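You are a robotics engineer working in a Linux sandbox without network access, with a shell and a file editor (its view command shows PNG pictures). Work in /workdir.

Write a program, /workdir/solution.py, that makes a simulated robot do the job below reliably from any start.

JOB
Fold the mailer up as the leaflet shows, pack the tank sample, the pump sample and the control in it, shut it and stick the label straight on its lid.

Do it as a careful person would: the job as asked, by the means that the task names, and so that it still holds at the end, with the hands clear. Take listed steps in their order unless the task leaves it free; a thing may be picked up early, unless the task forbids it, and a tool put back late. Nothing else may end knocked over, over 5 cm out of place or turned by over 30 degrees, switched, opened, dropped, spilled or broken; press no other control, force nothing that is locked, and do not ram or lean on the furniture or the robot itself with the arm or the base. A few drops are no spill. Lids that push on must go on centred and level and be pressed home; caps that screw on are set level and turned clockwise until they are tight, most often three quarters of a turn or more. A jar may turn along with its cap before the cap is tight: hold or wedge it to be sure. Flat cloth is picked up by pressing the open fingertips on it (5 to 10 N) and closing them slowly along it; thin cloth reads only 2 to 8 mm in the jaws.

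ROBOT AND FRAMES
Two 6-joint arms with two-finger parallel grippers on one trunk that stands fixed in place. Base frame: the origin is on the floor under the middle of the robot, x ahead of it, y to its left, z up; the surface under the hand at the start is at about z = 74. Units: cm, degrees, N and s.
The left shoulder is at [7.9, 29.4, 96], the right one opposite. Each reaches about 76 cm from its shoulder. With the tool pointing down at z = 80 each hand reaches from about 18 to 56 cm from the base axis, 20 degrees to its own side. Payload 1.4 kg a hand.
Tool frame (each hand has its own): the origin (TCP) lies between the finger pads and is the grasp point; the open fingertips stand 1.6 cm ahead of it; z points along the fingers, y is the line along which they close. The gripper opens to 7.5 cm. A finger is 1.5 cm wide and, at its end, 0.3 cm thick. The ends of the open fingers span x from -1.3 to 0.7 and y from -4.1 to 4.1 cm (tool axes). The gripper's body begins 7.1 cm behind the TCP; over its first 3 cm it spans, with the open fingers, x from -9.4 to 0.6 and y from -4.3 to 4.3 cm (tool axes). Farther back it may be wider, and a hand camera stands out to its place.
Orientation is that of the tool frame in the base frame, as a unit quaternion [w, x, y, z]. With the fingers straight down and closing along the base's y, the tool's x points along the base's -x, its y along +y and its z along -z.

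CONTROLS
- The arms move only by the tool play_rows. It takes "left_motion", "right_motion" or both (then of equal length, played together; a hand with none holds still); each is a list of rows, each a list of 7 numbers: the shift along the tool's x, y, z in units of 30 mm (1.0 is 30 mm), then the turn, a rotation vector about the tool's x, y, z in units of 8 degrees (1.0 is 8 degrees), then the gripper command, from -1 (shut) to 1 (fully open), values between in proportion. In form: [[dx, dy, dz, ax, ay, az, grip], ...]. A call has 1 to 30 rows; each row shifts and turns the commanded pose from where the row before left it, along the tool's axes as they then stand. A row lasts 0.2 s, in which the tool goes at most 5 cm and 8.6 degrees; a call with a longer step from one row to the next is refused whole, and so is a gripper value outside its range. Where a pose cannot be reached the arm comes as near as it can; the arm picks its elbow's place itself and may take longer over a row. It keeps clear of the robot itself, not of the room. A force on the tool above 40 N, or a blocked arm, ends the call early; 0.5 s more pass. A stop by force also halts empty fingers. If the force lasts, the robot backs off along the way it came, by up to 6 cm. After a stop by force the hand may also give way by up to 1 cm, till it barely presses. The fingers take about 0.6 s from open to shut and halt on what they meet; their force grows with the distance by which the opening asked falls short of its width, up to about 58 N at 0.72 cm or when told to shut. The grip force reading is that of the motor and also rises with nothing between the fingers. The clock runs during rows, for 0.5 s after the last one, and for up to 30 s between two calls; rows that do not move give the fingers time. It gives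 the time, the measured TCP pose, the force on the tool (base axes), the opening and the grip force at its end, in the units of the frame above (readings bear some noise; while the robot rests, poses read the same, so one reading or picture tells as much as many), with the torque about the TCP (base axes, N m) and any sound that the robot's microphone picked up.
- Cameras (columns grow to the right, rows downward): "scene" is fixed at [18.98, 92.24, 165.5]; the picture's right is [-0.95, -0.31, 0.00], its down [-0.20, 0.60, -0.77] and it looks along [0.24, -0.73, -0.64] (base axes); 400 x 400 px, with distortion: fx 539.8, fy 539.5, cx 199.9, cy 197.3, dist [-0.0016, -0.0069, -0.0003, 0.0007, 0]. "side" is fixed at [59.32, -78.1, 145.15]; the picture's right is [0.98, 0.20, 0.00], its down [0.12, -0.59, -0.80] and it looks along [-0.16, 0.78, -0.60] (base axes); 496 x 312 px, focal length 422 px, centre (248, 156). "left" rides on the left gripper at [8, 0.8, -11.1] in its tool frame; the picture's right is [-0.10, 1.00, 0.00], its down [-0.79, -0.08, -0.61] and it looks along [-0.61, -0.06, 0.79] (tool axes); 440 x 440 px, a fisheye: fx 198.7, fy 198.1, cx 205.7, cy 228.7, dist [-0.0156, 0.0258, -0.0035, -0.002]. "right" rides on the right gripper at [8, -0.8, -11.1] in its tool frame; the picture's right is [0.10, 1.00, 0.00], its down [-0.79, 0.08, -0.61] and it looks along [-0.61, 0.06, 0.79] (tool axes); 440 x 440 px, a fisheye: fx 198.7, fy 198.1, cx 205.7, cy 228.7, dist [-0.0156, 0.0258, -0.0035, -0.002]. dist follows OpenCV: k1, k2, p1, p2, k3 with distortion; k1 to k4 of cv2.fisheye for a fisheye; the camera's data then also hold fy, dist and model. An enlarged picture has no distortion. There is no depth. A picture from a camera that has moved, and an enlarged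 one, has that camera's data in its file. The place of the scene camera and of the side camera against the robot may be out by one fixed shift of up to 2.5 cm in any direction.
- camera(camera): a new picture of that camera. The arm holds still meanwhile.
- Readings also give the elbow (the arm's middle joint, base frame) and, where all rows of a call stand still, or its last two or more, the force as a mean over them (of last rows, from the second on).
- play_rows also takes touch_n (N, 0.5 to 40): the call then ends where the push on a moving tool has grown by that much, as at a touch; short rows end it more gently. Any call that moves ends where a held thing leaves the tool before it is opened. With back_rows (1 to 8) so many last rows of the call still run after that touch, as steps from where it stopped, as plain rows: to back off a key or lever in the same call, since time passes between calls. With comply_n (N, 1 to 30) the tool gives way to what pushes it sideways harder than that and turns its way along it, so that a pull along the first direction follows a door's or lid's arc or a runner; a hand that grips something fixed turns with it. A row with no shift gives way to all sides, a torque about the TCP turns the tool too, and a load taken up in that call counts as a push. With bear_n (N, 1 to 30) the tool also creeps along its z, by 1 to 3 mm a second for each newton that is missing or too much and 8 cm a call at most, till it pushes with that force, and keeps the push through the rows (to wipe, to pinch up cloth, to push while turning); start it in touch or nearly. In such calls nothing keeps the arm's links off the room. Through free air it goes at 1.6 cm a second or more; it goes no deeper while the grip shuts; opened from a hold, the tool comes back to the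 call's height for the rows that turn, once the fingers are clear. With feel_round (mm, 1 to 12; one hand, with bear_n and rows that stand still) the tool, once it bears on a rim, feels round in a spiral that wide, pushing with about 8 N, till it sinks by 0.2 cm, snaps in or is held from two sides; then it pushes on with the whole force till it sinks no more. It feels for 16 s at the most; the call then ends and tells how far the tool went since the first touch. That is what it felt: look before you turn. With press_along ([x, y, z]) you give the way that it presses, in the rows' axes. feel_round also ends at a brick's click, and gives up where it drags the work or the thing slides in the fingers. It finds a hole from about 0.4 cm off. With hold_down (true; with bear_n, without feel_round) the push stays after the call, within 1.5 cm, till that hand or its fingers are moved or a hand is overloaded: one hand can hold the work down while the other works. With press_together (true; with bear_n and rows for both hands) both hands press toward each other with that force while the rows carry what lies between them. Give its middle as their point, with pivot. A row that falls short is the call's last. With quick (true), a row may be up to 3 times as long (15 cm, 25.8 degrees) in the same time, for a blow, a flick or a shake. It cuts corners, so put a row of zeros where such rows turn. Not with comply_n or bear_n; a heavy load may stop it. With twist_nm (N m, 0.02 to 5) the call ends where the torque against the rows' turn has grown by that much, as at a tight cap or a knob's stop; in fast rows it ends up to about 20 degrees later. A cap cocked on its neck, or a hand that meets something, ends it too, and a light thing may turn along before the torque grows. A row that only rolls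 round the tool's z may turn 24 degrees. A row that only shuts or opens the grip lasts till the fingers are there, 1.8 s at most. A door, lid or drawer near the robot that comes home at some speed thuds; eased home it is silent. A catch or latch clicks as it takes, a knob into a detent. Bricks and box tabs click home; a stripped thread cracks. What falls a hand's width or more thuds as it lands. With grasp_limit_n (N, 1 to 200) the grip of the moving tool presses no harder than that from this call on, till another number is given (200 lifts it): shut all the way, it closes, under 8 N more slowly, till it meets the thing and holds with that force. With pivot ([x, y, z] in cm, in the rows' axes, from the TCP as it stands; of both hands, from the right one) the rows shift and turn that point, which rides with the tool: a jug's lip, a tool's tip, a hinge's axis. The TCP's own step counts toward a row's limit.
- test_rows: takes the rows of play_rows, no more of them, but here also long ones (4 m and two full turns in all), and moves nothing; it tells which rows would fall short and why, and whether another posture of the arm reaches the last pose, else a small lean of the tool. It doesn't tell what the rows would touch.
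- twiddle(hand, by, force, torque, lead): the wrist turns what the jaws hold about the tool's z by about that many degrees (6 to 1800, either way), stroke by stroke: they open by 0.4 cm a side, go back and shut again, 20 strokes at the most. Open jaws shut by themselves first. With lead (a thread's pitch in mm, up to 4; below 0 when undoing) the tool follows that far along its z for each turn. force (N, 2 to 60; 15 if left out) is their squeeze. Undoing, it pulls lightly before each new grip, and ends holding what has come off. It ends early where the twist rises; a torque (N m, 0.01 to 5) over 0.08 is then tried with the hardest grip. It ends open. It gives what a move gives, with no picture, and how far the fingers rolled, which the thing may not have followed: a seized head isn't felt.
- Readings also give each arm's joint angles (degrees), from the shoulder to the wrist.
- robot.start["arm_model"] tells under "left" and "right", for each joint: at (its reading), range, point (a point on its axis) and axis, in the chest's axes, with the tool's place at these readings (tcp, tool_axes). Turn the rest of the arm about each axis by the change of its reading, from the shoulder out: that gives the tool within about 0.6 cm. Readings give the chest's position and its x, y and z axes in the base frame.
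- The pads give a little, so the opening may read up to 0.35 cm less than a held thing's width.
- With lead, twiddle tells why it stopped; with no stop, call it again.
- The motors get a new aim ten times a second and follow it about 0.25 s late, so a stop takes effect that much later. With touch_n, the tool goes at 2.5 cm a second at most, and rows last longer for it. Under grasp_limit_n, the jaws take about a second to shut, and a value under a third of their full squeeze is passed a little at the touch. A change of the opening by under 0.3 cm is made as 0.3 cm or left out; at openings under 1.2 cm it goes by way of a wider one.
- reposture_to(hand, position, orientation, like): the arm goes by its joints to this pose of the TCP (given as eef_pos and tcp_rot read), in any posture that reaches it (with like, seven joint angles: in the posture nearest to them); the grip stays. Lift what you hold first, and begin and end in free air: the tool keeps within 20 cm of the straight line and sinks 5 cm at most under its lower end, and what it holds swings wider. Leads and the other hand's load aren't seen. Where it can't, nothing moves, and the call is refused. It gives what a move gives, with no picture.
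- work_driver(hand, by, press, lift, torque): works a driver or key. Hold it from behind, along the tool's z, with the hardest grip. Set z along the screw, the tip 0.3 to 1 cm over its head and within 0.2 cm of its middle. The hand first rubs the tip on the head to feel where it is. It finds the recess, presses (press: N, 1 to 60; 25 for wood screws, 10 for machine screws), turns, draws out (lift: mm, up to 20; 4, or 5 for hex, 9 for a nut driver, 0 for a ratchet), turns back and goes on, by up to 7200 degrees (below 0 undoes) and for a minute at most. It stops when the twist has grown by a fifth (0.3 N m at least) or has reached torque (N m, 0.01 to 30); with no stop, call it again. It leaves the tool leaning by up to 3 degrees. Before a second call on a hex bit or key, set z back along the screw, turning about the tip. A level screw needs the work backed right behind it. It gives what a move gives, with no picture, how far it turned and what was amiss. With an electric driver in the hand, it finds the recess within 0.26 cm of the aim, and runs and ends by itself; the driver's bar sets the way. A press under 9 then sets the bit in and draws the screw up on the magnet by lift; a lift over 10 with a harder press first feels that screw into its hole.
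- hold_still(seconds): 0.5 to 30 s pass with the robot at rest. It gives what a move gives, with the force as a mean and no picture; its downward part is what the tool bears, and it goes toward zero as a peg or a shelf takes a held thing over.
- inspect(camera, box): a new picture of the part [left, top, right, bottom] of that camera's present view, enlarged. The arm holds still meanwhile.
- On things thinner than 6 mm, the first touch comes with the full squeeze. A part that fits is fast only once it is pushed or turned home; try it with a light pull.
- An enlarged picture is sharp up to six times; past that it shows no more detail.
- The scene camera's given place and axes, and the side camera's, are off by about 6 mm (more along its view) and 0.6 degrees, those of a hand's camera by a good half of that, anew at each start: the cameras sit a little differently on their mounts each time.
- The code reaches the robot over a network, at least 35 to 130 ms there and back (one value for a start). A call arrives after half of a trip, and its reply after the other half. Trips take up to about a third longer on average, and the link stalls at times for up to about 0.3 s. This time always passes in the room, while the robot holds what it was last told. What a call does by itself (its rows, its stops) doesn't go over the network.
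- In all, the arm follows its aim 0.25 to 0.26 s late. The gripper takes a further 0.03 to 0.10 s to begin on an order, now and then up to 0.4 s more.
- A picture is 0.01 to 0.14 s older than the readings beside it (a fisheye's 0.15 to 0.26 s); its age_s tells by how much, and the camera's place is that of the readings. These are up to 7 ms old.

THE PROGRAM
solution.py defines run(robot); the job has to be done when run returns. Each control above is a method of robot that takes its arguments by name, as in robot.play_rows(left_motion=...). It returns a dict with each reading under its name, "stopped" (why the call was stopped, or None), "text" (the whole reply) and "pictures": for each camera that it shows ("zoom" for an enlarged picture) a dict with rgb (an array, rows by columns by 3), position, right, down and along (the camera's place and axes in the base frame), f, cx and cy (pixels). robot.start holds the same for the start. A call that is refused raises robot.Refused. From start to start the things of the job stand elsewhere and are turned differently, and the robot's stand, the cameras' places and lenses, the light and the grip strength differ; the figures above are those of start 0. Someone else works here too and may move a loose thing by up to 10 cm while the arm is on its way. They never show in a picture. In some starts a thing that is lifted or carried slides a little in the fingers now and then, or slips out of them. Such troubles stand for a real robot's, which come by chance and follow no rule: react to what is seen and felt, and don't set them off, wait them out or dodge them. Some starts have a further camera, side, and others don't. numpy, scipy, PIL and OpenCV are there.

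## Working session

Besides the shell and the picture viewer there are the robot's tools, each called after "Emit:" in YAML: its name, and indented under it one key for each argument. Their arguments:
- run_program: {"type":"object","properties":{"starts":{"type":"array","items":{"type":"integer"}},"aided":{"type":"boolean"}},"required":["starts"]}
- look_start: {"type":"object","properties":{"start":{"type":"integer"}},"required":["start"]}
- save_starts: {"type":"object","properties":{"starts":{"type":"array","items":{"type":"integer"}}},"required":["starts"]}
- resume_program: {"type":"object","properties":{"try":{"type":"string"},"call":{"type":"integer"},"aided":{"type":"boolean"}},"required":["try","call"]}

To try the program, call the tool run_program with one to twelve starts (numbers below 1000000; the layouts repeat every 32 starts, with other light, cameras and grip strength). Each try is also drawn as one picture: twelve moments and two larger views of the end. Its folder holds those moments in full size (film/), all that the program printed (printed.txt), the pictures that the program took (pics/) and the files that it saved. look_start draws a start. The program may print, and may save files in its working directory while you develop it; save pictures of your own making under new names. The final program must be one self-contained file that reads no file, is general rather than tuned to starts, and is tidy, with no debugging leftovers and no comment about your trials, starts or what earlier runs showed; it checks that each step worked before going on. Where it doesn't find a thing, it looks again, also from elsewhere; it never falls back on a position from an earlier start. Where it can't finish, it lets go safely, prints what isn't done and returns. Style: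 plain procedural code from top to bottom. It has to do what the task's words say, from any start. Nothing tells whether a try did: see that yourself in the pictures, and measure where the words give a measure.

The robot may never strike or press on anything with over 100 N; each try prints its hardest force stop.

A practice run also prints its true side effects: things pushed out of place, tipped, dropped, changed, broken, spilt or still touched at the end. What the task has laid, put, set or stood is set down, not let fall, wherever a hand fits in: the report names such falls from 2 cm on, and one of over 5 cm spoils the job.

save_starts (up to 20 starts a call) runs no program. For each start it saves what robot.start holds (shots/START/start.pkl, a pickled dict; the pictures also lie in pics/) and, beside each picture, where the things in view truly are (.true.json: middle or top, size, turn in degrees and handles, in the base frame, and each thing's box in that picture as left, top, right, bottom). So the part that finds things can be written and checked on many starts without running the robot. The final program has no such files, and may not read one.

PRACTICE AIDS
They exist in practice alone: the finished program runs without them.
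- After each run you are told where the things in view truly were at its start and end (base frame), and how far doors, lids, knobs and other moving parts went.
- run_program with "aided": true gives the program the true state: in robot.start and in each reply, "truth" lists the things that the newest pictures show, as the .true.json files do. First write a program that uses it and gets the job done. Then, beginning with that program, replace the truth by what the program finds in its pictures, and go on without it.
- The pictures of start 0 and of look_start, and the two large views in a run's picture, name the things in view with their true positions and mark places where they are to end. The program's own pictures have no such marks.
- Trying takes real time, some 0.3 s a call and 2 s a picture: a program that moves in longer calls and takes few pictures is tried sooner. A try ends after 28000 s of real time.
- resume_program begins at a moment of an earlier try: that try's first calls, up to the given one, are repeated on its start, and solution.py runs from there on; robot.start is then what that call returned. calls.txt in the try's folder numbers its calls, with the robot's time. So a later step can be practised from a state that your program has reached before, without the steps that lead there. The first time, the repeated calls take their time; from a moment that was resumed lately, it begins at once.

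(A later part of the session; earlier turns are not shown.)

```bash
cd /workdir; cat src/z_run.py; cat src/i_plan.py
```

```text
# ---------------------------------------------------------------- the job, step by step

def find_things():
    """Find the jars and the label, and choose where to work."""
    views = fixed_views() + [overview(hand) for hand in HANDS]
    K['label'] = find_label(views)
    need(K['label'] is not None, 'the label is not in view')
    card, edge = mailer_balls()[:, 0], table_edge(views)
    K['near'] = card.min() if edge is None else edge
    K['far'] = max(card.max() + 1, K['near'] + 38, 62)
    K['bare'] = bare_table(views)
    for name in JARS:
        spot = find_jar(views, name)
        if spot is None:
            search_jar(name)
        else:
            K['jars'][name] = spot
    plan_sites()


def lift_front_wall():
    """Bring the blank to where it is worked on, and pry its front wall up."""
    force, strokes, hand = 23, 0, 'right'
    for _ in range(22):
        refit(hand, front=14 if K['folds'].get('front', 0) > 1 else 0.1)
        if K['folds']['front'] > 45:
            return
        if lies_well(strokes):
            hand = best_prying(K['pose'])[1]
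            make_room(moved(K['prying'][hand]['balls'], K['pose']))
            park(OTHER[hand])
            if not attempt(pry_front_wall, hand, force):
                force = max(force - 3, 17)
        else:
            poses, room = route(K['sites']['pry'])
            make_room(K['rooms']['pry'], room)
            strokes += near_site(K['sites']['pry'], 2.5)
            attempt(drag_blank, poses)
    raise Trouble('the front wall does not come up')


def raise_back_wall():
    make_room(route(beside(K['sites']['walls'], 0, *TIPPED[:2]))[1], *(K['rooms'][stage] for stage in FOLDING))
    park('left')
    refit('right', front=6, back=3)
    tip_and_fork(K['sites']['walls'])
    check_hold(front=6, lid=4)


def stand_front_wall():
    hold_mailer('left')
    slide(K['sites']['front'])
    for force in (19, 21, 24):
        crease_front_wall(force)
        check_hold(front=8, left_front_ear=6, right_front_ear=6)
        by_outline, by_edge = K['folds']['front'], flap_angle(look('right'), 'front', range(44, 111, 2))
        K['folds']['front'] = min(by_outline, by_edge)
        if K['folds']['front'] > 81:
            return
    need(max(by_outline, by_edge) > 81, 'the front wall does not stay up')
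    K['folds']['front'] = 86


def fold_ears(hand):
    hold_mailer(OTHER[hand])
    for name, fold in ((hand + ' back ear', fold_back_ear), (hand + ' front ear', fold_front_ear)):
        for _ in range(3):
            if K['folds'].get(name, 0) < 62:
                slide(K['sites'][hand])
                fold(hand)
                check_hold([{name: angle} for angle in (-5, 10, 25, 40)])
                if fold is fold_back_ear:
                    K['folds'][name] = flap_angle(look(hand), name, range(-5, 111, 5))
        need(K['folds'][name] >= 50, f'the {name} does not stay folded')


def fold_side(hand):
    """Roll a side wall over its ears till it clicks. After a failure it is taken up from whatever state it has sprung back to."""
    parts = [hand + ' ' + part for part in ('outer', 'top', 'inner')]
    if not K['again']:
        K['clicks'] = 0
    elif K['clicks']:
        K['folds'].update(dict.fromkeys(parts, 90))
        return
    else:
        states = [dict(zip(parts, angles)) for angles in ((0, 0, 0), (20, 3, 3), (38, 4, 4), (52, 5, 5), (52, 35, 15), (50, 40, 68))]
        K['folds'].update(min(states, key=lambda state: sum(abs(state[part] - SET * K['folds'].get(part, 0)) for part in parts)))
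        refit(hand, others=states, back=9, front=7, **{parts[0]: 5, parts[1]: 5, parts[2]: 6})
    outer = K['folds'].get(parts[0], 0)
    hold_mailer(OTHER[hand])
    slide(K['sites'][hand])
    if outer > 28:
        stop = rolling_stop(hand, outer, K['folds'][parts[1]] + K['folds'][parts[2]])
        travel(hand, backed(stop, 6), backed(stop, 1), speed=3)
    else:
        raise_side(hand)
    roll_over(hand)
    seat_tab(hand)
    need(K['clicks'], f'the {hand} side wall did not click home')


def fold_right_ears():
    fold_ears('right')


def fold_right_side():
    fold_side('right')


def fold_left_ears():
    fold_ears('left')


def fold_left_side():
    fold_side('left')


def pack_jars():
    K['folds'].update(front=90, back=90)
    for _ in range(9):
        refit('left', back=3)
        put_back(K['sites']['lid'])
        name = next((name for name in JARS if name not in K['packed']), None)
        if name is None:
            return
        if name not in K['jars']:
            search_jar(name)
        if (np.abs((K['jars'][name] - K['pose'][:2]) @ frame_of(K['pose'])[1][:2, :2]) < (8, 5)).all():
            K['packed'].append(name)
            del K['jars'][name]
        else:
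            pack_jar(name)
    raise Trouble('the jars do not stay in the mailer')


def fold_right_wing():
    refit('left', back=3, lid=4)
    put_back(K['sites']['lid'])
    hold_lid('left')
    crease_wing('right')
    leave_lid('left')


def lid_is_shut():
    """Look whether the lid is shut, or how far it has sprung back."""
    states = [{'lid': lid, 'tuck': 76, 'left wing': 95} for lid in (17, 30, 42, 54, 66)]
    states += [{'lid': lid, 'tuck': tuck, 'left wing': wing} for lid in (0, 17) for tuck, wing in ((0, 0), (0, 95), (33, 95)) if K['again']]
    refit('left', others=states, lid=5)
    return K['folds']['lid'] > 84


def shut_lid():
    if K['again'] and lid_is_shut():
        return
    if K['folds'].get('tuck', 0) < 50:
        refit('right', back=2, lid=4)
        put_back(K['sites']['lid'])
        hold_lid('right')
        take_wing('left')
        break_tuck('right')
        refit('right', tuck=2)
        tilt_lid('left')
        refit('right', lid=1.5, tuck=1.5)
        take_ridge('right')
        free_wing('left')
        refit('left', lid=3)
        stand_behind('left')
    else:
        stand_behind('left')
        take_ridge('right')
    tuck_in('right')
    need(lid_is_shut(), 'the lid does not stay shut')


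def stick_label():
    if not K['again'] or label_on_lid() is None:
        park('left')
        lay_label(peel_label())
    else:
        travel('left', dab_stop(0, 0, 3))
    press_label()
    off = label_on_lid()
    need(off is not None, 'the label is not on the lid')
    print(f'The label is {np.linalg.norm(off[:2]):.1f} cm from its place and turned by {abs(off[2]):.0f} degrees.')


def back_off():
    """Set down what is held, let go and draw both hands back."""
    for hand in HANDS:
        K['contact'][hand] = vec(0, 0, 1.6)
    carrier = 'left' if K['load'] in JARS else K['holder'] or 'right'
    for hand in (OTHER[carrier], carrier):
        try:
            if hand == carrier and K['way_down'] and width(hand) > 0.1:
                follow(hand, K['way_down'], speed=1.5, push=0)
                if K['load'] in JARS and K['way_down'][-1][0][2] < TABLE + JAR_GRIP + 0.1:
                    K['jars'][K['load']] = where(hand)[0][:2]
            if not parked(hand):
                let_go(hand)
                park(hand)
        except Trouble:
            resume_from_reading(hand)
    K.update(way_down=[], load=None, holder=None)


def attempt(action, *arguments):
    """Do something, and back off if it fails. Returns whether it worked."""
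    try:
        action(*arguments)
        return True
    except Trouble as trouble:
        print(f"{action.__name__.replace('_', ' ')}: {trouble}")
        back_off()
        return False


STEPS = (calibrate_on_blank, find_things, lift_front_wall, raise_back_wall, stand_front_wall, fold_right_ears, fold_right_side,
         fold_left_ears, fold_left_side, pack_jars, fold_right_wing, shut_lid, stick_label)


def run(robot):
    begin(robot)
    for k, step in enumerate(STEPS):
        for count in range(4):
            K['again'] = count > 0
            if attempt(step):
                break
        else:
            print('Not done:', ', '.join(step.__name__.replace('_', ' ') for step in STEPS[k:]))
            return
    park(*HANDS)


# ---------------------------------------------------------------- where to work

FOLDING = ('walls', 'front', 'right', 'left')


def work(stops, card):
    """What a stage needs: the stops of the hands, and as balls the mailer, it with the hands, and the open hands."""
    return dict(stops=stops, card=card, balls=np.vstack([card] + [hand_balls(*stop) for _, stop in stops]),
                bulk=np.vstack([hand_balls(p, R, OPEN) for _, (p, R, _) in stops]))


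def stage_needs():
    """The work of prying with either hand and of each later stage, laid out with the mailer at the origin."""
    kept = K['pose'], K['folds']
    K['pose'], K['folds'] = np.zeros(3), {}
    prying = {hand: work([(hand, pry_stops(hand, 0)[0]), (hand, pry_stops(hand, 25)[-1]), ('right', wall_grip(58, frame_of((0, 2, 0)))),
                          ('right', wall_grip(68))], np.vstack([mailer_balls(), mailer_balls(frame_of((0, 3, 0)))])) for hand in ('right', 'left')}
    moments = [tipping(K['pose'], *moment) for moment in ((*TIPPED[:2], 1, *TIPPED[3:]), (*TIPPED, 11), (*TIPPED, 20), NEARLY, DOWN)]
    needs = {'walls': work([('right', moments[0][2]['right']), ('left', backed(moments[1][2]['left'], 8.5, 6)), ('left', back_grip(130, grip=FORK)), ('left', back_grip(88))]
                           + [pair for _, _, stops in moments[1:] for pair in stops.items()],
                           np.vstack([mailer_balls(base, folds) for base, folds, _ in moments]))}
    K['folds'] = {'front': 87, 'back': 88}
    holding = [('left', backed(back_grip(88), by, 3)) for by in (0, 4)]
    needs['front'] = work([('right', stop) for stop in (backed(front_wall_stop(40), 5), front_wall_stop(158))] + holding, mailer_balls())
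    for hand in ('right', 'left'):
        stops = [back_ear_stop(hand, fold) for fold in (-25, 30, 148)] + [front_ear_stop(hand, fold, 7) for fold in (-35, 0, 30, 65, 100)]
        stops += [backed(stops[0], 3), backed(stops[3], 3)] + [ear_grip(0, 3.5), ear_grip(50, 0)] * (hand == 'right')
        stops += [side_stop(hand, *moment) for moment in (OUTSIDE, LEVEL, (0, 90, 90, 4, 0, 45, 5.4), (0, 90, 180, 4, 3.8))]
        holding = (holding + [('left', back_grip(88, lifted(hand, 1))), ('left', backed(back_grip(88), 8, 3))]
                   if hand == 'right' else [('right', side_grip('right', base)) for base in (None, lifted(hand, 1))])
        needs[hand] = work([(hand, stop) for stop in stops] + holding, mailer_balls())
        K['folds'].update({hand + ' ' + part: 90 for part in ('outer', 'top', 'inner', 'front ear', 'back ear')})
    needs['lid'] = work([(hand, stop) for hand in HANDS for stop in lid_grips(hand, 4.5)[::3]]
                        + [('right', stop) for stop in (wing_stop('right', -25), wing_stop('right', 155), tuck_grip('right', 60, 0),
                                                        ridge_stop('right', 30, 0), ridge_stop('right', 70, 130))]
                        + [('left', stop) for stop in (backed(wing_pinch('left', -25), 4), wing_pinch('left', 174, 30), *behind_stops('left')[::3])],
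                        mailer_balls())
    K['pose'], K['folds'] = kept
    return prying, needs


def merit_of(work_, site, enough=-np.inf):
    """How well (up to 10) some work is within reach and clear of feeder and trunk, with the mailer at a site."""
    merit = min(10, 5 * gap(moved(work_['balls'], site), [feeder_block()]) + 2, 4 * gap(moved(work_['bulk'], site), [TRUNK]) + 4)
    origin, axes = frame_of(site)
    for hand, (p, R, _) in work_['stops']:
        if merit > enough:
            merit = min(merit, slack(hand, origin + axes @ (p - TABLE * UP), axes @ R))
    return merit


def way_clear(card, start, goal):
    """How far the mailer stays from the feeder on the straight way between two poses."""
    poses = np.linspace(start, start + (*(goal - start)[:2], wrap(goal[2] - start[2])), 5)
    return gap(np.vstack([moved(card, pose) for pose in poses]), [feeder_block()])


def best_site(works, liked, neighbour=None):
    """The site of most merit for any of some works: near a liked one, well on the table and with a free way to a neighbouring pose."""
    card, sites, best = works[0]['card'], [], (-np.inf, None)
    for site in np.mgrid[max(33, K['near'] + 6):47:1.5, -8:21:2.0, -110:-59:5.0].reshape(3, -1).T:
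        cost = max(0, moved(card, site)[:, 0].max() - K['far']) + (0 if neighbour is None else 4 * max(0, 1.5 - way_clear(card, site, neighbour)))
        cost += 0.7 * max(0, 37.5 - site[0])
        sites += [(np.linalg.norm((site - liked) * (0.4, 0.25, 0.08)) + cost, site, work_) for work_ in works]
    for cost, site, work_ in sorted(sites, key=lambda option: option[0] - merit_of(option[2], option[1], np.inf)):
        best = max(best, (merit_of(work_, site, best[0] + cost) - cost, site), key=lambda option: option[0])
    return best[1]


def plan_sites():
    """Choose where each stage is done, and note the room that it takes."""
    prying, needs = stage_needs()
    sites = {'walls': best_site([needs['walls']], (40.5, 0, -90))}
    sites['pry'] = best_site(list(prying.values()), beside(sites['walls'], 0, -4, 5), beside(sites['walls'], 0, *TIPPED[:2]))
    for stage, before, liked in (('right', 'walls', (40.5, 0, -90)), ('left', 'right', (40.5, -2, -90)), ('lid', 'left', (40.5, 0, -90))):
        sites[stage] = best_site([needs[stage]], liked, sites[before])
    sites['front'] = best_site([needs['front']], sites['right'], sites['walls'])
    rooms = {'pry': moved(prying['right']['balls'], sites['pry'])}
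    for stage, before in zip(needs, ['pry', *needs]):
        rooms[stage] = np.vstack([moved(needs[stage]['balls'], sites[stage]), moved(needs[stage]['card'], (sites[stage] + sites[before]) / 2)])
    K.update(sites=sites, rooms=rooms, prying=prying)


def best_prying(pose):
    """The merit of prying the front wall up at a pose, and the hand to do it."""
    return max((merit_of(work_, pose), hand) for hand, work_ in K['prying'].items())


def lies_well(strokes):
    """Whether the blank's front wall can be pried up where it lies. Less will do after each stroke that was to mend that."""
    off, begun = K['pose'] - K['sites']['pry'], K['folds'].get('front', 0) > 3
    near = np.linalg.norm(vec(*off[:2], wrap(off[2])) / (3.5, 6, 20)) < (2.2 if begun else 1) and K['pose'][0] > K['near'] + 5 - begun
    return near and best_prying(K['pose'])[0] > min(best_prying(K['sites']['pry'])[0] - 3, 6) - 4 * begun - strokes


def make_room(*rooms):
    for name in JARS:
        if name not in K['jars'] and name not in K['packed']:
            search_jar(name)
    clear_jars(np.vstack(rooms), np.vstack([K['rooms'][stage] for stage in FOLDING]))


def route(goal):
    """Poses by which the mailer gets to a goal, clear of the feeder and well on the table, and the room that this takes."""
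    start, card = K['pose'], mailer_balls(frame_of(np.zeros(3)))
    jars, short, best = [jar_block(spot) for spot in K['jars'].values()], wrap(goal[2] - K['pose'][2]), (np.inf,)
    for turning in (short, short - 360 * np.sign(short)) if abs(short) > 130 else (short,):
        t = np.linspace(0, 1, 5 + int(abs(turning) / 12))[1:, None]
        for bow in np.mgrid[-12:13:4.0, -12:21:4.0].reshape(2, -1).T:
            poses = start + t * np.r_[goal[:2] - start[:2], turning] + np.sin(np.pi * t) * np.r_[bow, 0]
            balls = np.vstack([moved(card, pose) for pose in poses])
            cost = (4 * max(0, 2 - gap(balls, [feeder_block(), TRUNK])) + max(0, balls[:, 0].max() - K['far']) + 0.08 * np.linalg.norm(bow)
                    + 2 * max(0, K['near'] + 5 - (poses[:, 0] - 5 * np.maximum(0, sin(poses[:, 2]))).min()) + 0.5 * max(0, balls[:, 1].max() - 34) + 0.01 * abs(turning)
                    + 0.7 * sum(gap(balls, [jar]) < 0.8 for jar in jars))
            best = min(best, (cost, poses, balls), key=lambda option: option[0])
    return best[1:]


# Points of the blank to drag it by, well inside because the fingertips creep over the card.
DRAG_POINTS = [(x, 0) for x in (-11.5, -5.5, 5.5, 11.5)] + [(x, y) for x in (-3.5, 3.5) for y in (-2.5, 8, 13, 16.5)]


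def drag_stop(hand, pose, point):
    """The stop at which the shut fingertips stand on a point of the blank, pointing away from the shoulder."""
    origin, axes = frame_of(pose)
    tip = origin + axes @ vec(*point, CARD + 0.2)
    out = (tip - K['arm'][hand]['point'][0]) * (1, 1, 0)
    return tip_at(tip, tool(unit(out) * np.interp(np.linalg.norm(out), (25, 60), (0.1, 0.75)) - UP, -out))


def drag_postures(hand, poses, point):
    """The arm as balls while it follows a point of the blank along poses, as far as it can."""
    arms = []
    for pose in poses:
        stop = drag_stop(hand, pose, point)
        if (stop[0] + 1.6 * stop[1][:, 2])[0] < K['near'] + 2 or slack(hand, *stop[:2]) < 8:
            break
        if gap(hand_balls(*stop), standing_things()) < 1 or gap(hand_balls(*stop[:2], OPEN), [TRUNK]) < 1:
            break
        arms.append(arm_balls(hand, posture(hand, *stop[:2])[0], SHUT))
    return arms


def drag_blank(poses):
    """Press a fingertip of each hand on the blank and drag it along poses, as far as they can follow."""
    poses, best = [K['pose'], *poses[:7]], (0, 0, None)
    arms = {hand: {point: drag_postures(hand, poses, point) for point in DRAG_POINTS} for hand in HANDS}
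    for left, right in ((left, right) for left in DRAG_POINTS for right in DRAG_POINTS):
        span, gaps = np.linalg.norm(np.subtract(left, right)), [gap_between(*pair) for pair in zip(arms['left'][left], arms['right'][right])]
        count = next((k for k, room in enumerate(gaps) if room < 3), len(gaps))
        if span > 14 and count > 1:
            best = max(best, (count + 0.02 * min(gaps[:count] + [10]) - 0.01 * abs(span - 23), count, (left, right)))
    need(best[1], 'the blank lies out of reach')
    stops = {hand: [drag_stop(hand, pose, point) for pose in poses[:best[1]]] for hand, point in zip(HANDS, best[2])}
    park('right')
    for hand in HANDS:
        travel(hand, (stops[hand][0][0] + 4 * UP, *stops[hand][0][1:]))
    refit()
    if np.linalg.norm((K['pose'] - poses[0]) / (1, 1, 4)) < 1:
        play({hand: stops[hand][:1] for hand in HANDS}, speed=0.8)
        play({hand: stops[hand][:1] for hand in HANDS}, push={hand: -10 * UP for hand in HANDS})
        steps = {hand: np.diff([p for p, _, _ in stops[hand]], axis=0) for hand in HANDS}
        drags = {hand: [step / (np.linalg.norm(step) + 0.4 / len(steps[hand])) for step in steps[hand]] for hand in HANDS}
        K['pose'] = np.r_[poses[best[1] - 1][:2], wrap(poses[best[1] - 1][2])]
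        play({hand: stops[hand][1:] for hand in HANDS}, speed=2.5, rest=2,
             push={hand: [6.5 * drag - 10 * UP for drag in drags[hand]] for hand in HANDS})
        play({hand: [(stops[hand][-1][0] + height * UP, *stops[hand][-1][1:]) for height in (0.5, 10)] for hand in HANDS},
             push={hand: 0 for hand in HANDS}, rest=1)
```

```bash
cd /workdir; cat src/d_room.py src/d_mailer.py; cat dev.py; cat lg.sh
```

```text
# ---------------------------------------------------------------- room to move

# A finger and the rest of the hand as balls (x, y, z, radius) in the tool frame.
FINGER_BALLS = np.array([(0, 0.1, 1.0, 0.7), (-0.5, 0.2, -0.2, 1.1), (-1.1, 0.3, -1.6, 1.7), (-0.6, 0.8, -3.6, 1.5),
                         (-3.2, 0.3, -3.7, 1.7), (-0.7, 1.3, -5.7, 1.7), (-3.5, 0.7, -5.9, 1.7), (-6, 0.4, -6, 1.5)])
HAND_BALLS = np.array([(x, y, -8.6, 2.2) for x in (-7.6, -4.4, -1.2) for y in (-2.8, 0, 2.8)]
                      + [(-4.4, 0, z, 3.5) for z in (-12.5, -15.5, -18.5)] + [(2, 0, -13.3, 1.3), (5, 0, -12.3, 1.3), (8, 0, -11.3, 2.2)])
# The robot keeps its hands off its trunk as if their fingers were open.
TRUNK = (vec(0, 0, TABLE), np.eye(3), vec(-20, -70, -20), vec(17, 70, 10))
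PANEL_GRIDS = {name: np.array([(x, y, 0) for x in np.linspace(low[0], high[0], int((high[0] - low[0]) / 3.5) + 2)
                               for y in np.linspace(low[1], high[1], int((high[1] - low[1]) / 3.5) + 2)])
               for name, panel in PANELS.items() for low, high in [(np.min(panel[3], 0), np.max(panel[3], 0))]}
JAR_RADIUS, JAR_HEIGHT, FEEDER_HEIGHT = 1.8, 3.4, 7.5


def hand_balls(p, R, opening):
    finger = FINGER_BALLS + (0, opening / 2, 0, 0)
    balls = np.vstack([finger, finger * (1, -1, 1, 1), HAND_BALLS])
    return np.column_stack([p + balls[:, :3] @ R.T, balls[:, 3]])


def arm_balls(hand, q, opening, first=2):
    """The hand and the arm's links from a joint on, as balls."""
    a, A, points, _ = forward(hand, q)
    links = np.vstack([np.linspace(points[j], points[j + 1], 7 if j < 3 else 3) for j in range(first, 5)])
    return np.vstack([hand_balls(*true_pose(hand, a, A, q), opening), np.column_stack([links, np.full(len(links), 4.3)])])


def jar_block(spot):
    return vec(*spot[:2], TABLE), np.eye(3), vec(-JAR_RADIUS, -JAR_RADIUS, 0), vec(JAR_RADIUS, JAR_RADIUS, JAR_HEIGHT)


def feeder_block():
    return (*frame_of(K['label']), vec(-6, -4, 0), vec(6, 10.3, FEEDER_HEIGHT))


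def standing_things():
    """The feeder and the jars that stand on the table, as blocks: origin, axes, lowest and highest corner."""
    return [jar_block(spot) for spot in K['jars'].values()] + ([] if K['label'] is None else [feeder_block()])


def mailer_blocks():
    return [(*frame, vec(*np.min(PANELS[name][3], 0), -0.2), vec(*np.max(PANELS[name][3], 0), 0.2))
            for name, frame in panel_frames(K['pose'], K['folds']).items()]


def mailer_balls(base=None, folds=None):
    """The mailer as small balls."""
    points = np.vstack([origin + PANEL_GRIDS[name] @ axes.T for name in PANELS for origin, axes in [panel_frame(name, folds, base)]])
    return np.column_stack([points, np.full(len(points), 0.2)])


def moved(balls, pose):
    """Balls that were laid out with the mailer at the origin, for the mailer at a pose."""
    return np.column_stack([balls[:, :3] @ spin(UP, pose[2]).T + (pose[0], pose[1], 0), balls[:, 3]])


def gap(balls, blocks):
    """The least distance from balls to blocks."""
    origin, axes, low, high = (np.array(part) for part in zip(*blocks))
    local = np.einsum('bnk,bkj->bnj', balls[None, :, :3] - origin[:, None], axes)
    beyond = np.maximum(np.maximum(low[:, None] - local, local - high[:, None]), 0)
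    return (np.linalg.norm(beyond, axis=2) - balls[:, 3]).min()


def gap_between(balls, others):
    return (np.linalg.norm(balls[:, None, :3] - others[None, :, :3], axis=2) - balls[:, 3:] - others[:, 3]).min()


def travel(hand, stop, *further, hanging=0.0, **options):
    """Take a hand to a stop round whatever is in the way, and on through further stops. Something may hang from its tips."""
    fell_behind(hand)
    blocks = standing_things() + mailer_blocks() + [TRUNK]
    other = arm_balls(OTHER[hand], reading(OTHER[hand])[2], width(OTHER[hand]))
    opening = K['opening'][hand]
    wide = max(opening, stop[2] or 0)

    def room(q):
        balls, (p, R, _, _) = arm_balls(hand, q, wide), forward(hand, q)
        if hanging:
            balls = np.vstack([balls, np.r_[p + R[:, 2] * hanging, hanging]])
        return min(gap(balls, blocks), (balls[:, 2] - balls[:, 3]).min() - TABLE, gap_between(balls, other) - 1.5,
                   gap(hand_balls(p, R, OPEN), [TRUNK]))

    def squeeze(postures):
        """By how much a way through postures comes too near to anything, but for what its ends force on it."""
        steps = np.vstack([np.linspace(a, b, int(np.abs(b - a).max() / 0.07) + 2) for a, b in zip(postures, postures[1:])])
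        rooms, along = np.array([room(q) for q in steps]), np.r_[0, np.cumsum(np.abs(np.diff(steps, axis=0)).max(1))]
        wanted = np.minimum(np.minimum(rooms[0] + 5 * along, rooms[-1] + 5 * (along[-1] - along)), 3.0)
        return (wanted - rooms + 3 * np.maximum(np.minimum(wanted, 0.8) - rooms, 0)).max()

    (a, A), (b, B, _) = K['goal'][hand], stop
    leave, enter = ([[]] + [[posture(hand, p + by, R)] for by in (-7 * R[:, 2], 7 * UP, 13 * UP - 4 * R[:, 2], vec(0, 13 * SIDE[hand], 3))]
                    for p, R in ((a, A), (b, B)))
    ways = sorted((first + last for first in leave for last in enter), key=len)
    ways += [first + [posture(hand, *parking(hand, 0)[:2])] + last for first in leave for last in enter]
    start, (end, miss), best = K['command'][hand][2], posture(hand, b, B), (np.inf, None)
    need(miss < 1.5, f'the {hand} hand cannot reach where it has to go')
    for vias in ways:
        if best[0] > 0.4 and all(miss < 0.5 for _, miss in vias):
            postures = [start] + [q for q, _ in vias] + [end]
            best = min(best, (squeeze(postures), postures), key=lambda way_: way_[0])
    if best[0] > 1.5:
        print('   squeeze', hand, round(best[0], 1))
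    steps = [q for a, b in zip(best[1], best[1][1:]) for q in np.linspace(a, b, int(np.abs(b - a).max() / 0.13) + 2)[1:]]
    stops = [(*true_pose(hand, *forward(hand, q)[:2], q), opening if 2 * k < len(steps) else stop[2]) for k, q in enumerate(steps[:-1])]
    follow(hand, stops + [stop, *further], **{'speed': 4, **options})
    if fell_behind(hand):
        follow(hand, [stop, *further][-1:], speed=2, rest=1)


# ---------------------------------------------------------------- the mailer's panels

def both_sides(half):
    return half + [(-x, y) for x, y in half[::-1]]


# Each panel on the flat blank: what it hangs on, a point of its crease, the way outward from it, and its outline.
PANELS = {'base': (None, (0, 0), (0, 0), both_sides([(8.79, -5.15), (8.79, 5.15)])),
          'front': ('base', (0, -5.15), (0, -1), both_sides([(8.5, -10.87), (8.5, -5.15)])),
          'back': ('base', (0, 5.15), (0, 1), both_sides([(8.5, 5.15), (8.5, 10.95)])),
          'lid': ('back', (0, 10.95), (0, 1), both_sides([(7.7, 10.95), (7.7, 20.9)])),
          'tuck': ('lid', (0, 20.9), (0, 1), both_sides([(7.27, 20.9), (7.27, 23.7), (7.1, 24.55), (6.62, 25.28),
                                                         (5.9, 25.76), (5.07, 25.93)]))}
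for side_name, s_ in (('right', 1), ('left', -1)):
    for name_, parent_, hinge_, outline_ in (
            ('front ear', 'front', (8.48, -8), [(8.48, -10.7), (10.67, -10.53), (13.2, -9.07), (13.2, -5.78), (8.48, -5.45)]),
            ('back ear', 'back', (8.48, 8), [(8.48, 5.45), (13.2, 5.78), (13.2, 9.07), (10.67, 10.53), (8.48, 10.7)]),
            ('outer', 'base', (8.79, 0), [(8.79, -5.25), (14.6, -5.25), (14.6, 5.25), (8.79, 5.25)]),
            ('top', side_name + ' outer', (14.6, 0), [(14.6, -4.9), (15.24, -4.85), (15.24, 4.85), (14.6, 4.9)]),
            ('inner', side_name + ' top', (15.24, 0), [(15.24, -4.82), (20.88, -4.53), (20.88, 4.53), (15.24, 4.82)]),
            ('wing', 'lid', (7.64, 16), [(7.64, 11.2), (8.9, 11.45), (9.95, 12.1), (11.0, 13.1), (11.9, 14.25),
                                         (12.6, 15.35), (12.6, 18.41), (7.64, 20.25)])):
        PANELS[side_name + ' ' + name_] = (parent_, (s_ * hinge_[0], hinge_[1]), (s_, 0), [(s_ * x, y) for x, y in outline_][::s_])
ACROSS = {'right': 1, 'left': -1}
SPRING = 20


def panel_frame(name, folds=None, base=None):
    """Origin and axes that take a point of the flat blank (z from the card's middle) to where it is on a panel."""
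    parent, hinge, outward, _ = PANELS[name]
    if parent is None:
        origin, axes = frame_of(K['pose']) if base is None else base
        return origin + axes[:, 2] * CARD / 2, axes
    origin, axes = panel_frame(parent, folds, base)
    angle = folds[name] if folds and name in folds else K['folds'].get(name, 0.0)
    fold, hinge = spin((outward[1], -outward[0], 0), angle), vec(*hinge, 0)
    return origin + axes @ (hinge - fold @ hinge), axes @ fold


def panel_frames(pose, folds):
    """The frames of all panels at once."""
    origin, axes = frame_of(pose)
    frames = {'base': (origin + UP * CARD / 2, axes)}
    for name, (parent, hinge, outward, _) in list(PANELS.items())[1:]:
        (origin, axes), hinge = frames[parent], vec(*hinge, 0)
        fold = turn(vec(outward[1], -outward[0], 0) * np.radians(folds.get(name, 0.0)))
        frames[name] = origin + axes @ (hinge - fold @ hinge), axes @ fold
    return frames


def on_panel(name, x, y, z=0.0, folds=None, base=None):
    origin, axes = panel_frame(name, folds, base)
    return origin + axes @ vec(x, y, z)


def place(x, y, z):
    """A point given in the mailer's frame."""
    origin, axes = frame_of(K['pose'])
    return origin + axes @ vec(x, y, z)


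def way(x, y, z):
    """A direction given in the mailer's frame."""
    return frame_of(K['pose'])[1] @ vec(x, y, z)


def tip_at(point, R, opening=SHUT, finger=0, depth=1.6):
    """The stop at which a fingertip (finger 1 or -1 by its side along the tool's y, 0 for the middle) is at a point."""
    return point - R @ vec(0, finger * opening / 2, depth), R, opening
# development helpers: loads the src files into this namespace
import glob,pickle,time,json,os,traceback
for _f in sorted(glob.glob('/workdir/src/*.py')): exec(compile(open(_f).read(),_f,'exec'))
np.set_printoptions(precision=2,suppress=True,linewidth=180,formatter={'float':lambda x:'%g'%round(x+0.0,2)})
TRUTH={};N=[0];RUN=os.path.basename(os.getcwd()).replace('start','');DEV={'step':0,'keep':True}
HEAVY=('cameras','bare','rooms','sights','arm','prying')
def _dump(name,heavy):
    os.makedirs('/workdir/st/'+RUN,exist_ok=True)
    pickle.dump(({k:v for k,v in K.items() if k!='robot' and (heavy or k not in HEAVY)},TRUTH,N[0],DEV['step']),open('/workdir/st/%s/%s.pkl'%(RUN,name),'wb'))
import builtins
def print(*a,**k):
    if DEV.get('quiet'):
        with open('log.txt','a') as f: builtins.print(*a,**k,file=f)
        if str(a[0]).startswith(('TROUBLE','== end')): builtins.print(STEPS[min(DEV['step'],len(STEPS)-1)].__name__,*a,**k)
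    else: builtins.print(*a,**k)
_call=call
def call(name,**a):
    if RUN[:3].isdigit(): _dump('c%03d'%N[0],False)
    r=_call(name,**a);N[0]+=1
    for t in r.get('truth',[]) or []: TRUTH[t['name']]=dict(t,n=N[0])
    if 'text' in r and name not in('camera','inspect'):
        ex=[l for l in r['text'].split('\n') if not (l.split(':')[0] in ('t','chest position','chest axes') or l.startswith(('left_','right_')) or 'joints allow' in l or l.startswith('stops so far'))]
        F={h:np.linalg.norm(r[h+'_wrist_force']) for h in HANDS if h+'_wrist_force' in r}
        if F and max(F.values())>30: ex.append('F %s'%np.round(list(F.values())))
        if ex: print('   !',N[0],' | '.join(ex)[:200])
    return r
def load(robot,run,n):
    """state of an earlier run at call n"""
    heavy=[pickle.load(open(f,'rb')) for f in sorted(glob.glob('/workdir/st/%s/s*.pkl'%run))]
    heavy=[h for h in heavy if h[2]<=n][-1]
    k,t,m,s=heavy if heavy[2]==n else pickle.load(open('/workdir/st/%s/c%03d.pkl'%(run,n),'rb'))
    K.clear();K.update(heavy[0]);K.update(k);K['robot']=robot;TRUTH.update(t);N[0]=m;DEV['step']=s
    if abs(robot.start['t']-K['last']['t'])>2: print('STATE MISMATCH',robot.start['t'],K['last']['t'])
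    _dump('s%03d'%N[0],True)
def truth_pose():
    t=TRUTH['mailer'];return vec(*t['centre'][:2],t['yaw'])
TN={'front':'front wall','back':'back wall','lid':'lid','tuck':'tuck flap'}
for _s in ('left','right'):
    TN.update({_s+' front ear':_s+' front ear',_s+' back ear':_s+' back ear',_s+' outer':_s+' outer wall',_s+' top':_s+' wall top',_s+' inner':_s+' inner wall',_s+' wing':_s+' lid wing'})
def short(n): return n.replace('right ','R').replace('left ','L').replace(' ear','E').replace('front','fr').replace('back','bk').replace(' ','')
def angles(doubts=()):
    if 'mailer' not in TRUTH: print('   #%d'%N[0],K['pose'],*['%s=%.0f'%(short(k),K['folds'][k]) for k in doubts]);return
    t=TRUTH['mailer'];last=max(x['n'] for x in TRUTH.values());d=K['pose']-truth_pose()-K.get('toff',0);d[2]=wrap(d[2])
    out=[]
    for k,v in TN.items():
        x=TRUTH.get('mailer '+v)
        if x is None: continue
        mine=K['folds'].get(k,0)
        if k in doubts or abs(x['now']-DEV.setdefault('shown',{}).get(k,0))>2.5:
            DEV.setdefault('shown',{})[k]=x['now']
            out.append('%s%s=%.0f%s'%('' if x['n']>=last-2 else '~',short(k),x['now'],'(%.0f)'%mine if k in doubts else ''))
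    q=K.pop('quality',(1,1,0))
    print('   #%d'%N[0],np.round(truth_pose(),1),'err',np.round(d,1),'q%d/%d'%(100*q[0],100*q[1]) if q[1]<0.75 else '','tilt %s'%t['tilt'] if t['tilt']>1.5 else '',*out)
_fb=fell_behind
def fell_behind(h):
    (a,A,_),(b,B,_)=K['command'][h],reading(h);r=_fb(h)
    if r: print('   #%d behind'%N[0],h,b-a,'%.1f'%angle_between(A,B))
    return r
_refit=refit
def refit(*h,others=(),**d):
    try: return _refit(*h,others=others,**d)
    finally: angles([k.replace('_',' ') for k in d]+[k for o in others for k in o])
def loadpic(f):
    f=f.replace('.png','').replace('.json',''); c=json.load(open(f+'.json'))
    c['rgb']=cv2.imread(f+'.png')[:,:,::-1].copy(); return c
def tip(h,f=0):
    p,R=where(h);o,M=frame_of(K['pose']);return M.T@(p+R@vec(0,f*width(h)/2,1.6)-o)
def sh(t,h,f=0):
    p,R=where(h);g,G=K['goal'][h];o,M=frame_of(K['pose'])
    print('#%d %s %s tip=%s lag=%s/%.1f F=%s w=%.2f/%.0fN'%(N[0],t,h[0],tip(h,f),M.T@(p-g),angle_between(R,G),np.round(M.T@K['last'][h+'_wrist_force']),width(h),K['last'][h+'_gripper_force']))
def st(t='',size=44,c='scene',at=None):
    look(c,place(0,2,6) if at is None else at,size);angles()
    print('   ',t,*['%s lag=%s/%.1f w=%.2f push=%s'%(h[0],np.round(-lag(h)[:3],1),np.degrees(np.linalg.norm(lag(h)[3:])),width(h),np.round(K['push'][h],1)) for h in HANDS if np.abs(K['push'][h]).max()>0 or np.linalg.norm(lag(h)[:3])>0.4 or width(h)<7])
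def tjar(name): return vec(*TRUTH[name]['centre'][:2])+K['toff'][:2] if name in TRUTH and 'toff' in K else None
_find_jar=find_jar
def find_jar(v,name,*a):
    s=_find_jar(v,name,*a);t=tjar(name)
    print('   #%d'%N[0],name,s,'' if t is None or s is None else 'err %s'%(s-t));return s
_find_label=find_label
def find_label(v,*a):
    s=_find_label(v,*a);t=TRUTH.get('label')
    print('   #%d'%N[0],'label',s,'' if t is None or s is None else 'err %s'%(s-vec(*t['centre'][:2],t['yaw'])-K['toff']));return s
_look=look
def look(c,at=None,size=46.0):
    v=_look(c,at,size)
    if K.get('pose') is not None and DEV['keep'] and RUN[:3].isdigit():
        pickle.dump(dict(view=v,truth=dict(TRUTH),n=N[0],toff=K.get('toff'),pose=K['pose'],folds=dict(K['folds']),jars=dict(K['jars']),label=K['label'],tools={h:(*where(h),width(h)) for h in HANDS}),open('/workdir/views/%s_%03d_%s.pkl'%(RUN,N[0],c),'wb'))
    return v
def attempt(action,*a):
    try: action(*a);return True
    except Trouble as e:
        print('TROUBLE',N[0],action.__name__,str(e)[:110]);back_off();return False
def steps(robot,upto=99,tries=1,resume=None):
    """run the steps from the start or from a saved state"""
    if resume is None:
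        begin(robot)
        for t in robot.start.get('truth',[]) or []: TRUTH[t['name']]=dict(t,n=0)
    elif resume:
        load(robot,*resume)
        if 'front' not in K.get('sites',{'front':0}) or DEV.get('replan'): plan_sites();print(K['sites'])
    t0=time.time()
    for k in range(DEV['step'],min(upto,len(STEPS))):
        DEV['step']=k;_dump('s%03d'%N[0],True);step=STEPS[k]
        print('== %d %s call %d t=%.0f wall=%.0f'%(k,step.__name__,N[0],K['last']['t'],time.time()-t0))
        for count in range(tries):
            K['again']=count>0 or DEV.pop('again',False)
            if attempt(step): break
        else:
            st('fail',30);return False
        if k==0 and 'mailer' in TRUTH:
            K['toff']=K['pose']-truth_pose();K['toff'][2]=wrap(K['toff'][2]);print('   toff',K['toff'],'misfits',np.round([s['misfit'] for s in K['sights']],1),list(K['cameras']))
        if k==1: print('  ',*['%s%s'%(a[0],b) for a,b in K['sites'].items()])
    DEV['step']=min(upto,len(STEPS));_dump('s%03d'%N[0],True)
    if upto>=len(STEPS): park(*HANDS)
    print('== end call %d t=%.0f wall=%.0f'%(N[0],K['last']['t'],time.time()-t0));return True
def PROBE(t):
    (o,A),folds,_=t
    for c in K['fixed']: _look(c,o,50)
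    m=TRUTH.get('mailer');e=TRUTH.get('mailer left back ear')
    if m: print('   probe base',vec(*m['centre'])+(*K['toff'][:2],0)-o,'tilt',m['tilt'],'(%.0f)'%np.degrees(np.arccos(A[2,2])),'ear',vec(*e['centre'])+(*K['toff'][:2],0)-(o+A@vec(-10.8,8.1,0.15)),N[0]-e['n'],'fr',TRUTH['mailer front wall']['now'],'(%.0f)'%folds['front'])
#!/bin/bash
# lg.sh run_start [from-pattern]
cat /workdir/runs/${1%_*}_start${1#*_}/log.txt | awk -v p="${2:-}" 'p=="" || $0 ~ p {f=1} f' | cut -c1-${3:-200}
```

```bash
cd /workdir; for s in 110 117 143; do echo "#### $s"; ./lg.sh 122_$s '== 2' 260 | awk '/== 3/{exit} {print}' ; done; echo; echo "### 119"; ./lg.sh 122_119 '== 3' 200
```

```text
#### 110
== 2 lift_front_wall call 41 t=68 wall=294
   #44 [51.2 4.2 103] err [-0.1 0 0]   ~fr=0(-0)
   #46 tank sample [64.56 19.73] err [0.16 -0.05]
   #56 pump sample [48.27 33.25] err [-0.03 0.07]
   #66 control [35.04 22.67] err [-0.05 -0.01]
   #81 [51.2 4.2 103] err [0 0 0]  
   ! 84 stopped in row 10 (left hand): the force on the tool passed its limit at 40 N (the readings are from after the stop); the commanded pose is now the measured one
TROUBLE 86 drag_blank the left and the right hand was stopped (stopped in row 10 (left hand): the force on the tool passed its limit
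   #98 [51.1 9.3 138] err [0 0 0.2]   ~fr=0(-0)
   #104 [51.1 9.3 138] err [0 0 0.3]  
   ! 107 stopped in row 10 (right hand): the arm was blocked (hand on something outside); the commanded pose is now the measured one
TROUBLE 109 drag_blank the left and the right hand was stopped (stopped in row 10 (right hand): the arm was blocked (hand on somethin
   #121 [49.7 8.1 98] err [0 0 0.4]   ~fr=0(-0)
   #127 [49.7 8.1 98] err [0 0 0.3]  
   ! 130 stopped in row 5 (left hand): the force on the tool passed its limit at 40 N (the readings are from after the stop); the commanded pose is now the measured one
TROUBLE 132 drag_blank the left and the right hand was stopped (stopped in row 5 (left hand): the force on the tool passed its limit 
   #144 [49.9 7.9 111] err [0 0.1 0.2]   ~fr=0(-0)
   #150 [49.9 7.9 111] err [0 0 0.1]  
   #158 [48.8 9.5 153] err [0 0 0.1]   ~fr=0(-0)
   #165 [48.8 9.5 153] err [0 0 0.2]  
   ! 168 stopped in row 9 (right hand): the force on the tool passed its limit at 40 N (the readings are from after the stop); the commanded pose is now the measured one
TROUBLE 170 drag_blank the left and the right hand was stopped (stopped in row 9 (right hand): the force on the tool passed its limit
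   #188 [47.5 11.6 170] err [0 0 -0.2]   ~fr=0(-1)
   #195 [47.5 11.6 170] err [0 0 -0.1]  
   ! 198 stopped in row 9 (right hand): the force on the tool passed its limit at 40 N (the readings are from after the stop); the commanded pose is now the measured one
TROUBLE 200 drag_blank the left and the right hand was stopped (stopped in row 9 (right hand): the force on the tool passed its limit
   #213 [42.1 11.9 -161] err [0 0 0.3]   fr=0(-0)
   #219 [42.1 11.9 -161] err [0 0 0.4]  
   ! 222 stopped in row 6 (right hand): the force on the tool passed its limit at 40 N (the readings are from after the stop); the commanded pose is now the measured one
TROUBLE 224 drag_blank the left and the right hand was stopped (stopped in row 6 (right hand): the force on the tool passed its limit
   #236 [40.6 11.4 -147] err [-0.2 -0.2 0.4]   fr=0(-0)
   #242 [40.6 11.4 -147] err [0 -0.1 -0.2]  
   #250 [38.3 7.4 -111] err [0.1 0 0.4]   fr=0(-0)
   #257 [38.3 7.4 -111] err [0.1 0 0.3]  
   #265 [37.6 5.2 -84] err [0.1 0 0.6]   fr=0(-0)
   #272 [37.6 5.2 -84] err [0.1 0 0.6]  
   #280 [37.4 5.2 -71] err [0.1 0 0.5]   ~fr=0(-0)
   #291 [37.3 5.3 -71] err [0.1 -0.1 0.4]   fr=4(4)
   #301 [37.1 5.3 -71] err [0.1 -0.1 0.4]   fr=4(4)
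   #311 [36.6 5.2 -71] err [0.1 -0.1 0.6]   fr=4(4)
   #321 [36.4 5.2 -71] err [0.1 -0.1 0.6]   fr=4(4)
   #331 [36.5 5.3 -71] err [0 -0.1 0.5]   fr=5(4)
   #341 [36.4 5.3 -71] err [0.1 0 0.5]   fr=7(7)
   #351 [36.5 5.5 -71] err [0.1 0 0.2]   fr=14(12)
   #361 [36.7 5.6 -71] err [0 -0.1 0]   fr=23(22)
   #371 [36.4 5.6 -72] err [0.1 -0.1 0.6]   fr=62(61)
#### 117
== 2 lift_front_wall call 41 t=65 wall=328
   #44 [48.2 7.9 140] err [-0.1 0 -0.2]   fr=0(-0)
   #46 pump sample [63.47 26.26] err [0.16 0.3]
   #56 control [30.71 32.48] err [-0.11 0.12]
   #58 control [30.67 32.35] err [-0.14 -0.01]
   #73 [48.2 7.9 140] err [0 0 0]  
   ! 76 stopped in row 10 (right hand): the arm was blocked (hand on something outside); the commanded pose is now the measured one
TROUBLE 78 drag_blank the left and the right hand was stopped (stopped in row 10 (right hand): the arm was blocked (hand on somethin
   #90 [47.9 8.6 98] err [-0.1 0.1 0]   ~fr=0(-0)
   #96 [47.9 8.6 98] err [0 0 0]  
   #104 [45.1 8.7 52] err [0 0.1 -0.9]   fr=0(-0)
   #111 [45.1 8.7 52] err [0 0.1 -0.9]  
   #119 [44.1 6.6 16] err [0.1 0 -0.2]   ~fr=0(-0)
   #126 [44.1 6.6 16] err [0 0.1 -0.4]  
   ! 129 stopped in row 10 (right hand): the arm was blocked (hand on something outside); the commanded pose is now the measured one
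TROUBLE 131 drag_blank the left and the right hand was stopped (stopped in row 10 (right hand): the arm was blocked (hand on somethin
   #143 [42.3 5 -12] err [-0.5 0.2 -2.5] q95/61  ~fr=0(-0)
   #149 [42.3 5 -12] err [0 0.1 -0.6]  
   ! 152 stopped in row 10 (right hand): the arm was blocked (hand on something outside); the commanded pose is now the measured one
TROUBLE 154 drag_blank the left and the right hand was stopped (stopped in row 10 (right hand): the arm was blocked (hand on somethin
   #166 [40.1 5.9 -37] err [-0.2 0.2 -1.7]   ~fr=0(-0)
   #172 [40.1 5.9 -37] err [0.1 0 -0.6]  
   ! 175 stopped in row 8 (right hand): the arm was blocked (hand on something outside); the commanded pose is now the measured one
TROUBLE 177 drag_blank the left and the right hand was stopped (stopped in row 8 (right hand): the arm was blocked (hand on something
   #189 [40.3 6.4 -46] err [0 0 -0.7]   ~fr=0(-1)
   #199 [40.1 6.3 -46] err [0.1 0 -0.6]   fr=4(4)
   #209 [40 6.2 -46] err [0 0 -0.6]   fr=4(4)
   #219 [40.1 6.2 -46] err [0 0.1 -0.6]   fr=14(14)
   #229 [40.2 6.4 -46] err [0 0 -0.8]   fr=23(23)
   #239 [40.4 6.6 -47] err [0 0 0.1]   fr=28(29)
   #249 [40.6 6.9 -47] err [0 0 -0.2]   fr=49(49)
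#### 143
== 2 lift_front_wall call 41 t=72 wall=297
   #45 [45.7 1.8 137] err [0 0 0]   ~fr=0(-0)
   #52 [45.7 1.8 137] err [0 0 0]  
   #60 [44.2 3 169] err [0.1 0 -0.2]   fr=0(-0)
   #67 [44.2 3 169] err [0 -0.1 -0.1]  
   ! 70 stopped in row 10 (left hand): the arm was blocked (hand on something outside); the commanded pose is now the measured one
TROUBLE 72 drag_blank the left and the right hand was stopped (stopped in row 10 (left hand): the arm was blocked (hand on something
   #83 [42.2 6.6 -156] err [0 0 0.4]   fr=0(-0)
   #89 [42.2 6.6 -156] err [0 0 0.5]  
   ! 91 stopped in row 2 (right hand): the force on the tool passed its limit at 40 N (the readings are from after the stop); the commanded pose is now the measured one
TROUBLE 93 drag_blank the left and the right hand was stopped (stopped in row 2 (right hand): the force on the tool passed its limit
   #104 [42.2 6.6 -156] err [0 0 0.4] q96/73  fr=0(-0)
   #110 [42.2 6.6 -156] err [0 -0.1 0.5]  
   #118 [36.7 3.5 -120] err [0 -0.3 0.8]   fr=0(-0)
   #127 [36.7 3.5 -120] err [0.1 -0.1 0.6]  
   ! 129 stopped in row 2 (left hand): the force on the tool passed its limit at 40 N (the readings are from after the stop); the commanded pose is now the measured one
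TROUBLE 131 drag_blank the left and the right hand was stopped (stopped in row 2 (left hand): the force on the tool passed its limit 
   #142 [36.7 3.4 -120] err [0.1 0 0.5]   ~fr=0(-0)
   #149 [36.7 3.4 -120] err [0.1 -0.1 0.6]  
   #157 [36.6 -1.1 -89] err [0.1 -0.1 0]   ~fr=0(-0)
   #165 [36.6 -1.1 -89] err [0.1 -0.1 0.1]  
   #173 [37.1 -2.1 -82] err [0.1 0 0.1]   ~fr=0(-0)
   #183 [37.1 -2 -82] err [0.1 -0.1 0]   fr=6(6)
   #192 [37.5 -1.9 -83] err [0.1 -0.1 0.6]   fr=15(15)
   #201 [37.9 -1.8 -83] err [0.1 -0.1 0.2]   fr=22(21)
   #210 [38.4 -1.7 -83] err [0.1 -0.1 0]   fr=28(27)
   #219 [38.5 -1.6 -84] err [0.1 -0.1 0.7]   fr=59(59)

### 119
== 3 raise_back_wall call 121 t=207 wall=559
   #127 [37.8 12.2 -91] err [0.1 0 -0.6]   ~fr=52(54) ~bk=-0(-0)
   ! 133 left hand out of reach, approached as far as the arm can: row 18 (row 18: joint 4 at its end (1 is at the shoulder); short by 1.5 cm and 5.0 degrees)
   probe base [0.18 0.11 -0.57] tilt 29 (30) ear [0.3 0.01 -0.92] 0 fr 52.1 (52)
   #146 [36.9 6.6 -85] err [0.1 0 -0.8]   ~fr=52(52) bk=86 lid=0(-4)
   #154 [36.4 6.5 -85] err [0.1 0 -0.5]  
== 4 stand_front_wall call 154 t=270 wall=751
   #160 [37.9 10 -80] err [0.1 -0.1 -0.1]  
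   #178 [38.2 9.8 -79] err [0.1 0 0]   fr=88(89) LfrE=-13(-12) RfrE=-13(-12)
== 5 fold_right_ears call 179 t=300 wall=872
   #185 [36.3 9.8 -80] err [0.1 0 -0.9]  
   #203 [36 9.7 -81] err [0.2 -0.1 -0.7]   LbkE=3 RbkE=87(87)
   #218 [36.1 9.6 -81] err [0.1 0 -0.3]   ~RfrE=102(85)
== 6 fold_right_side call 218 t=369 wall=1119
TROUBLE 233 fold_right_side the right side wall did not click home
   #245 [35.9 9.6 -79] err [0.1 0 -0.1]   ~fr=76(77) ~bk=71(74) ~RfrE=67 ~RbkE=82 ~Router=0(0) Rtop=0(0) Rinner=0(1)
   #249 [35.9 9.6 -79] err [0.1 0 -0.1] q94/73  ~bk=71(74)
   ! 263 stopped in row 26 (right hand): the held thing left the tool; the commanded pose is now the measured one
TROUBLE 272 fold_right_side the right side wall did not click home
   #281 [35.2 9.5 -76] err [0.8 0.1 -3.1]   fr=80 ~RfrE=84 ~RbkE=89 ~Router=52 Rtop=41 ~Rinner=71
    fail
```

```bash
cd /workdir; cat t_path.py; ls runs/122_start117 | head; grep -n "" runs/122_start117/calls.txt | sed -n '70,80p' | cut -c1-400
```

```text
from dev import *
import sys
run,a,b=sys.argv[1],int(sys.argv[2]),int(sys.argv[3]);hs=sys.argv[4] if sys.argv[4:] else 'lr';loc=len(sys.argv)>5
heavy=[pickle.load(open(f,'rb')) for f in sorted(glob.glob('/workdir/st/%s/s*.pkl'%run))][-1][0]
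print('near',heavy['near'])
for n in range(a,b):
    k,t,m,s=pickle.load(open('st/%s/c%03d.pkl'%(run,n),'rb'));K.clear();K.update(heavy);K.update(k)
    o=[]
    for h in HANDS:
        if h[0] not in hs: continue
        p,R=where(h);g,G=K['goal'][h];O,M=frame_of(K['pose']) if loc else (TABLE*UP,np.eye(3))
        o.append('%s tip%s lag%s/%.0f push%s F%s w%.2f'%(h[0],np.round(M.T@(p+R[:,2]*1.6-O),1),np.round(M.T@(p-g),1),angle_between(R,G),np.round(M.T@K['push'][h][:3]),np.round(M.T@K['last'][h+'_wrist_force']),width(h)))
    print(n,*o)
calls.txt
film
film.png
log.txt
pics
printed.txt
solution.py
70:70 151.9 s inspect
71:71 151.9 s inspect
72:72 152.4 s camera
73:73 152.9 s camera
74:74 154.9 s play_rows
75:75 156.1 s play_rows
76:76 159.2 s play_rows
77:77 159.9 s reposture_to
78:78 160.7 s reposture_to
79:79 161.5 s play_rows
80:80 162.9 s play_rows
```

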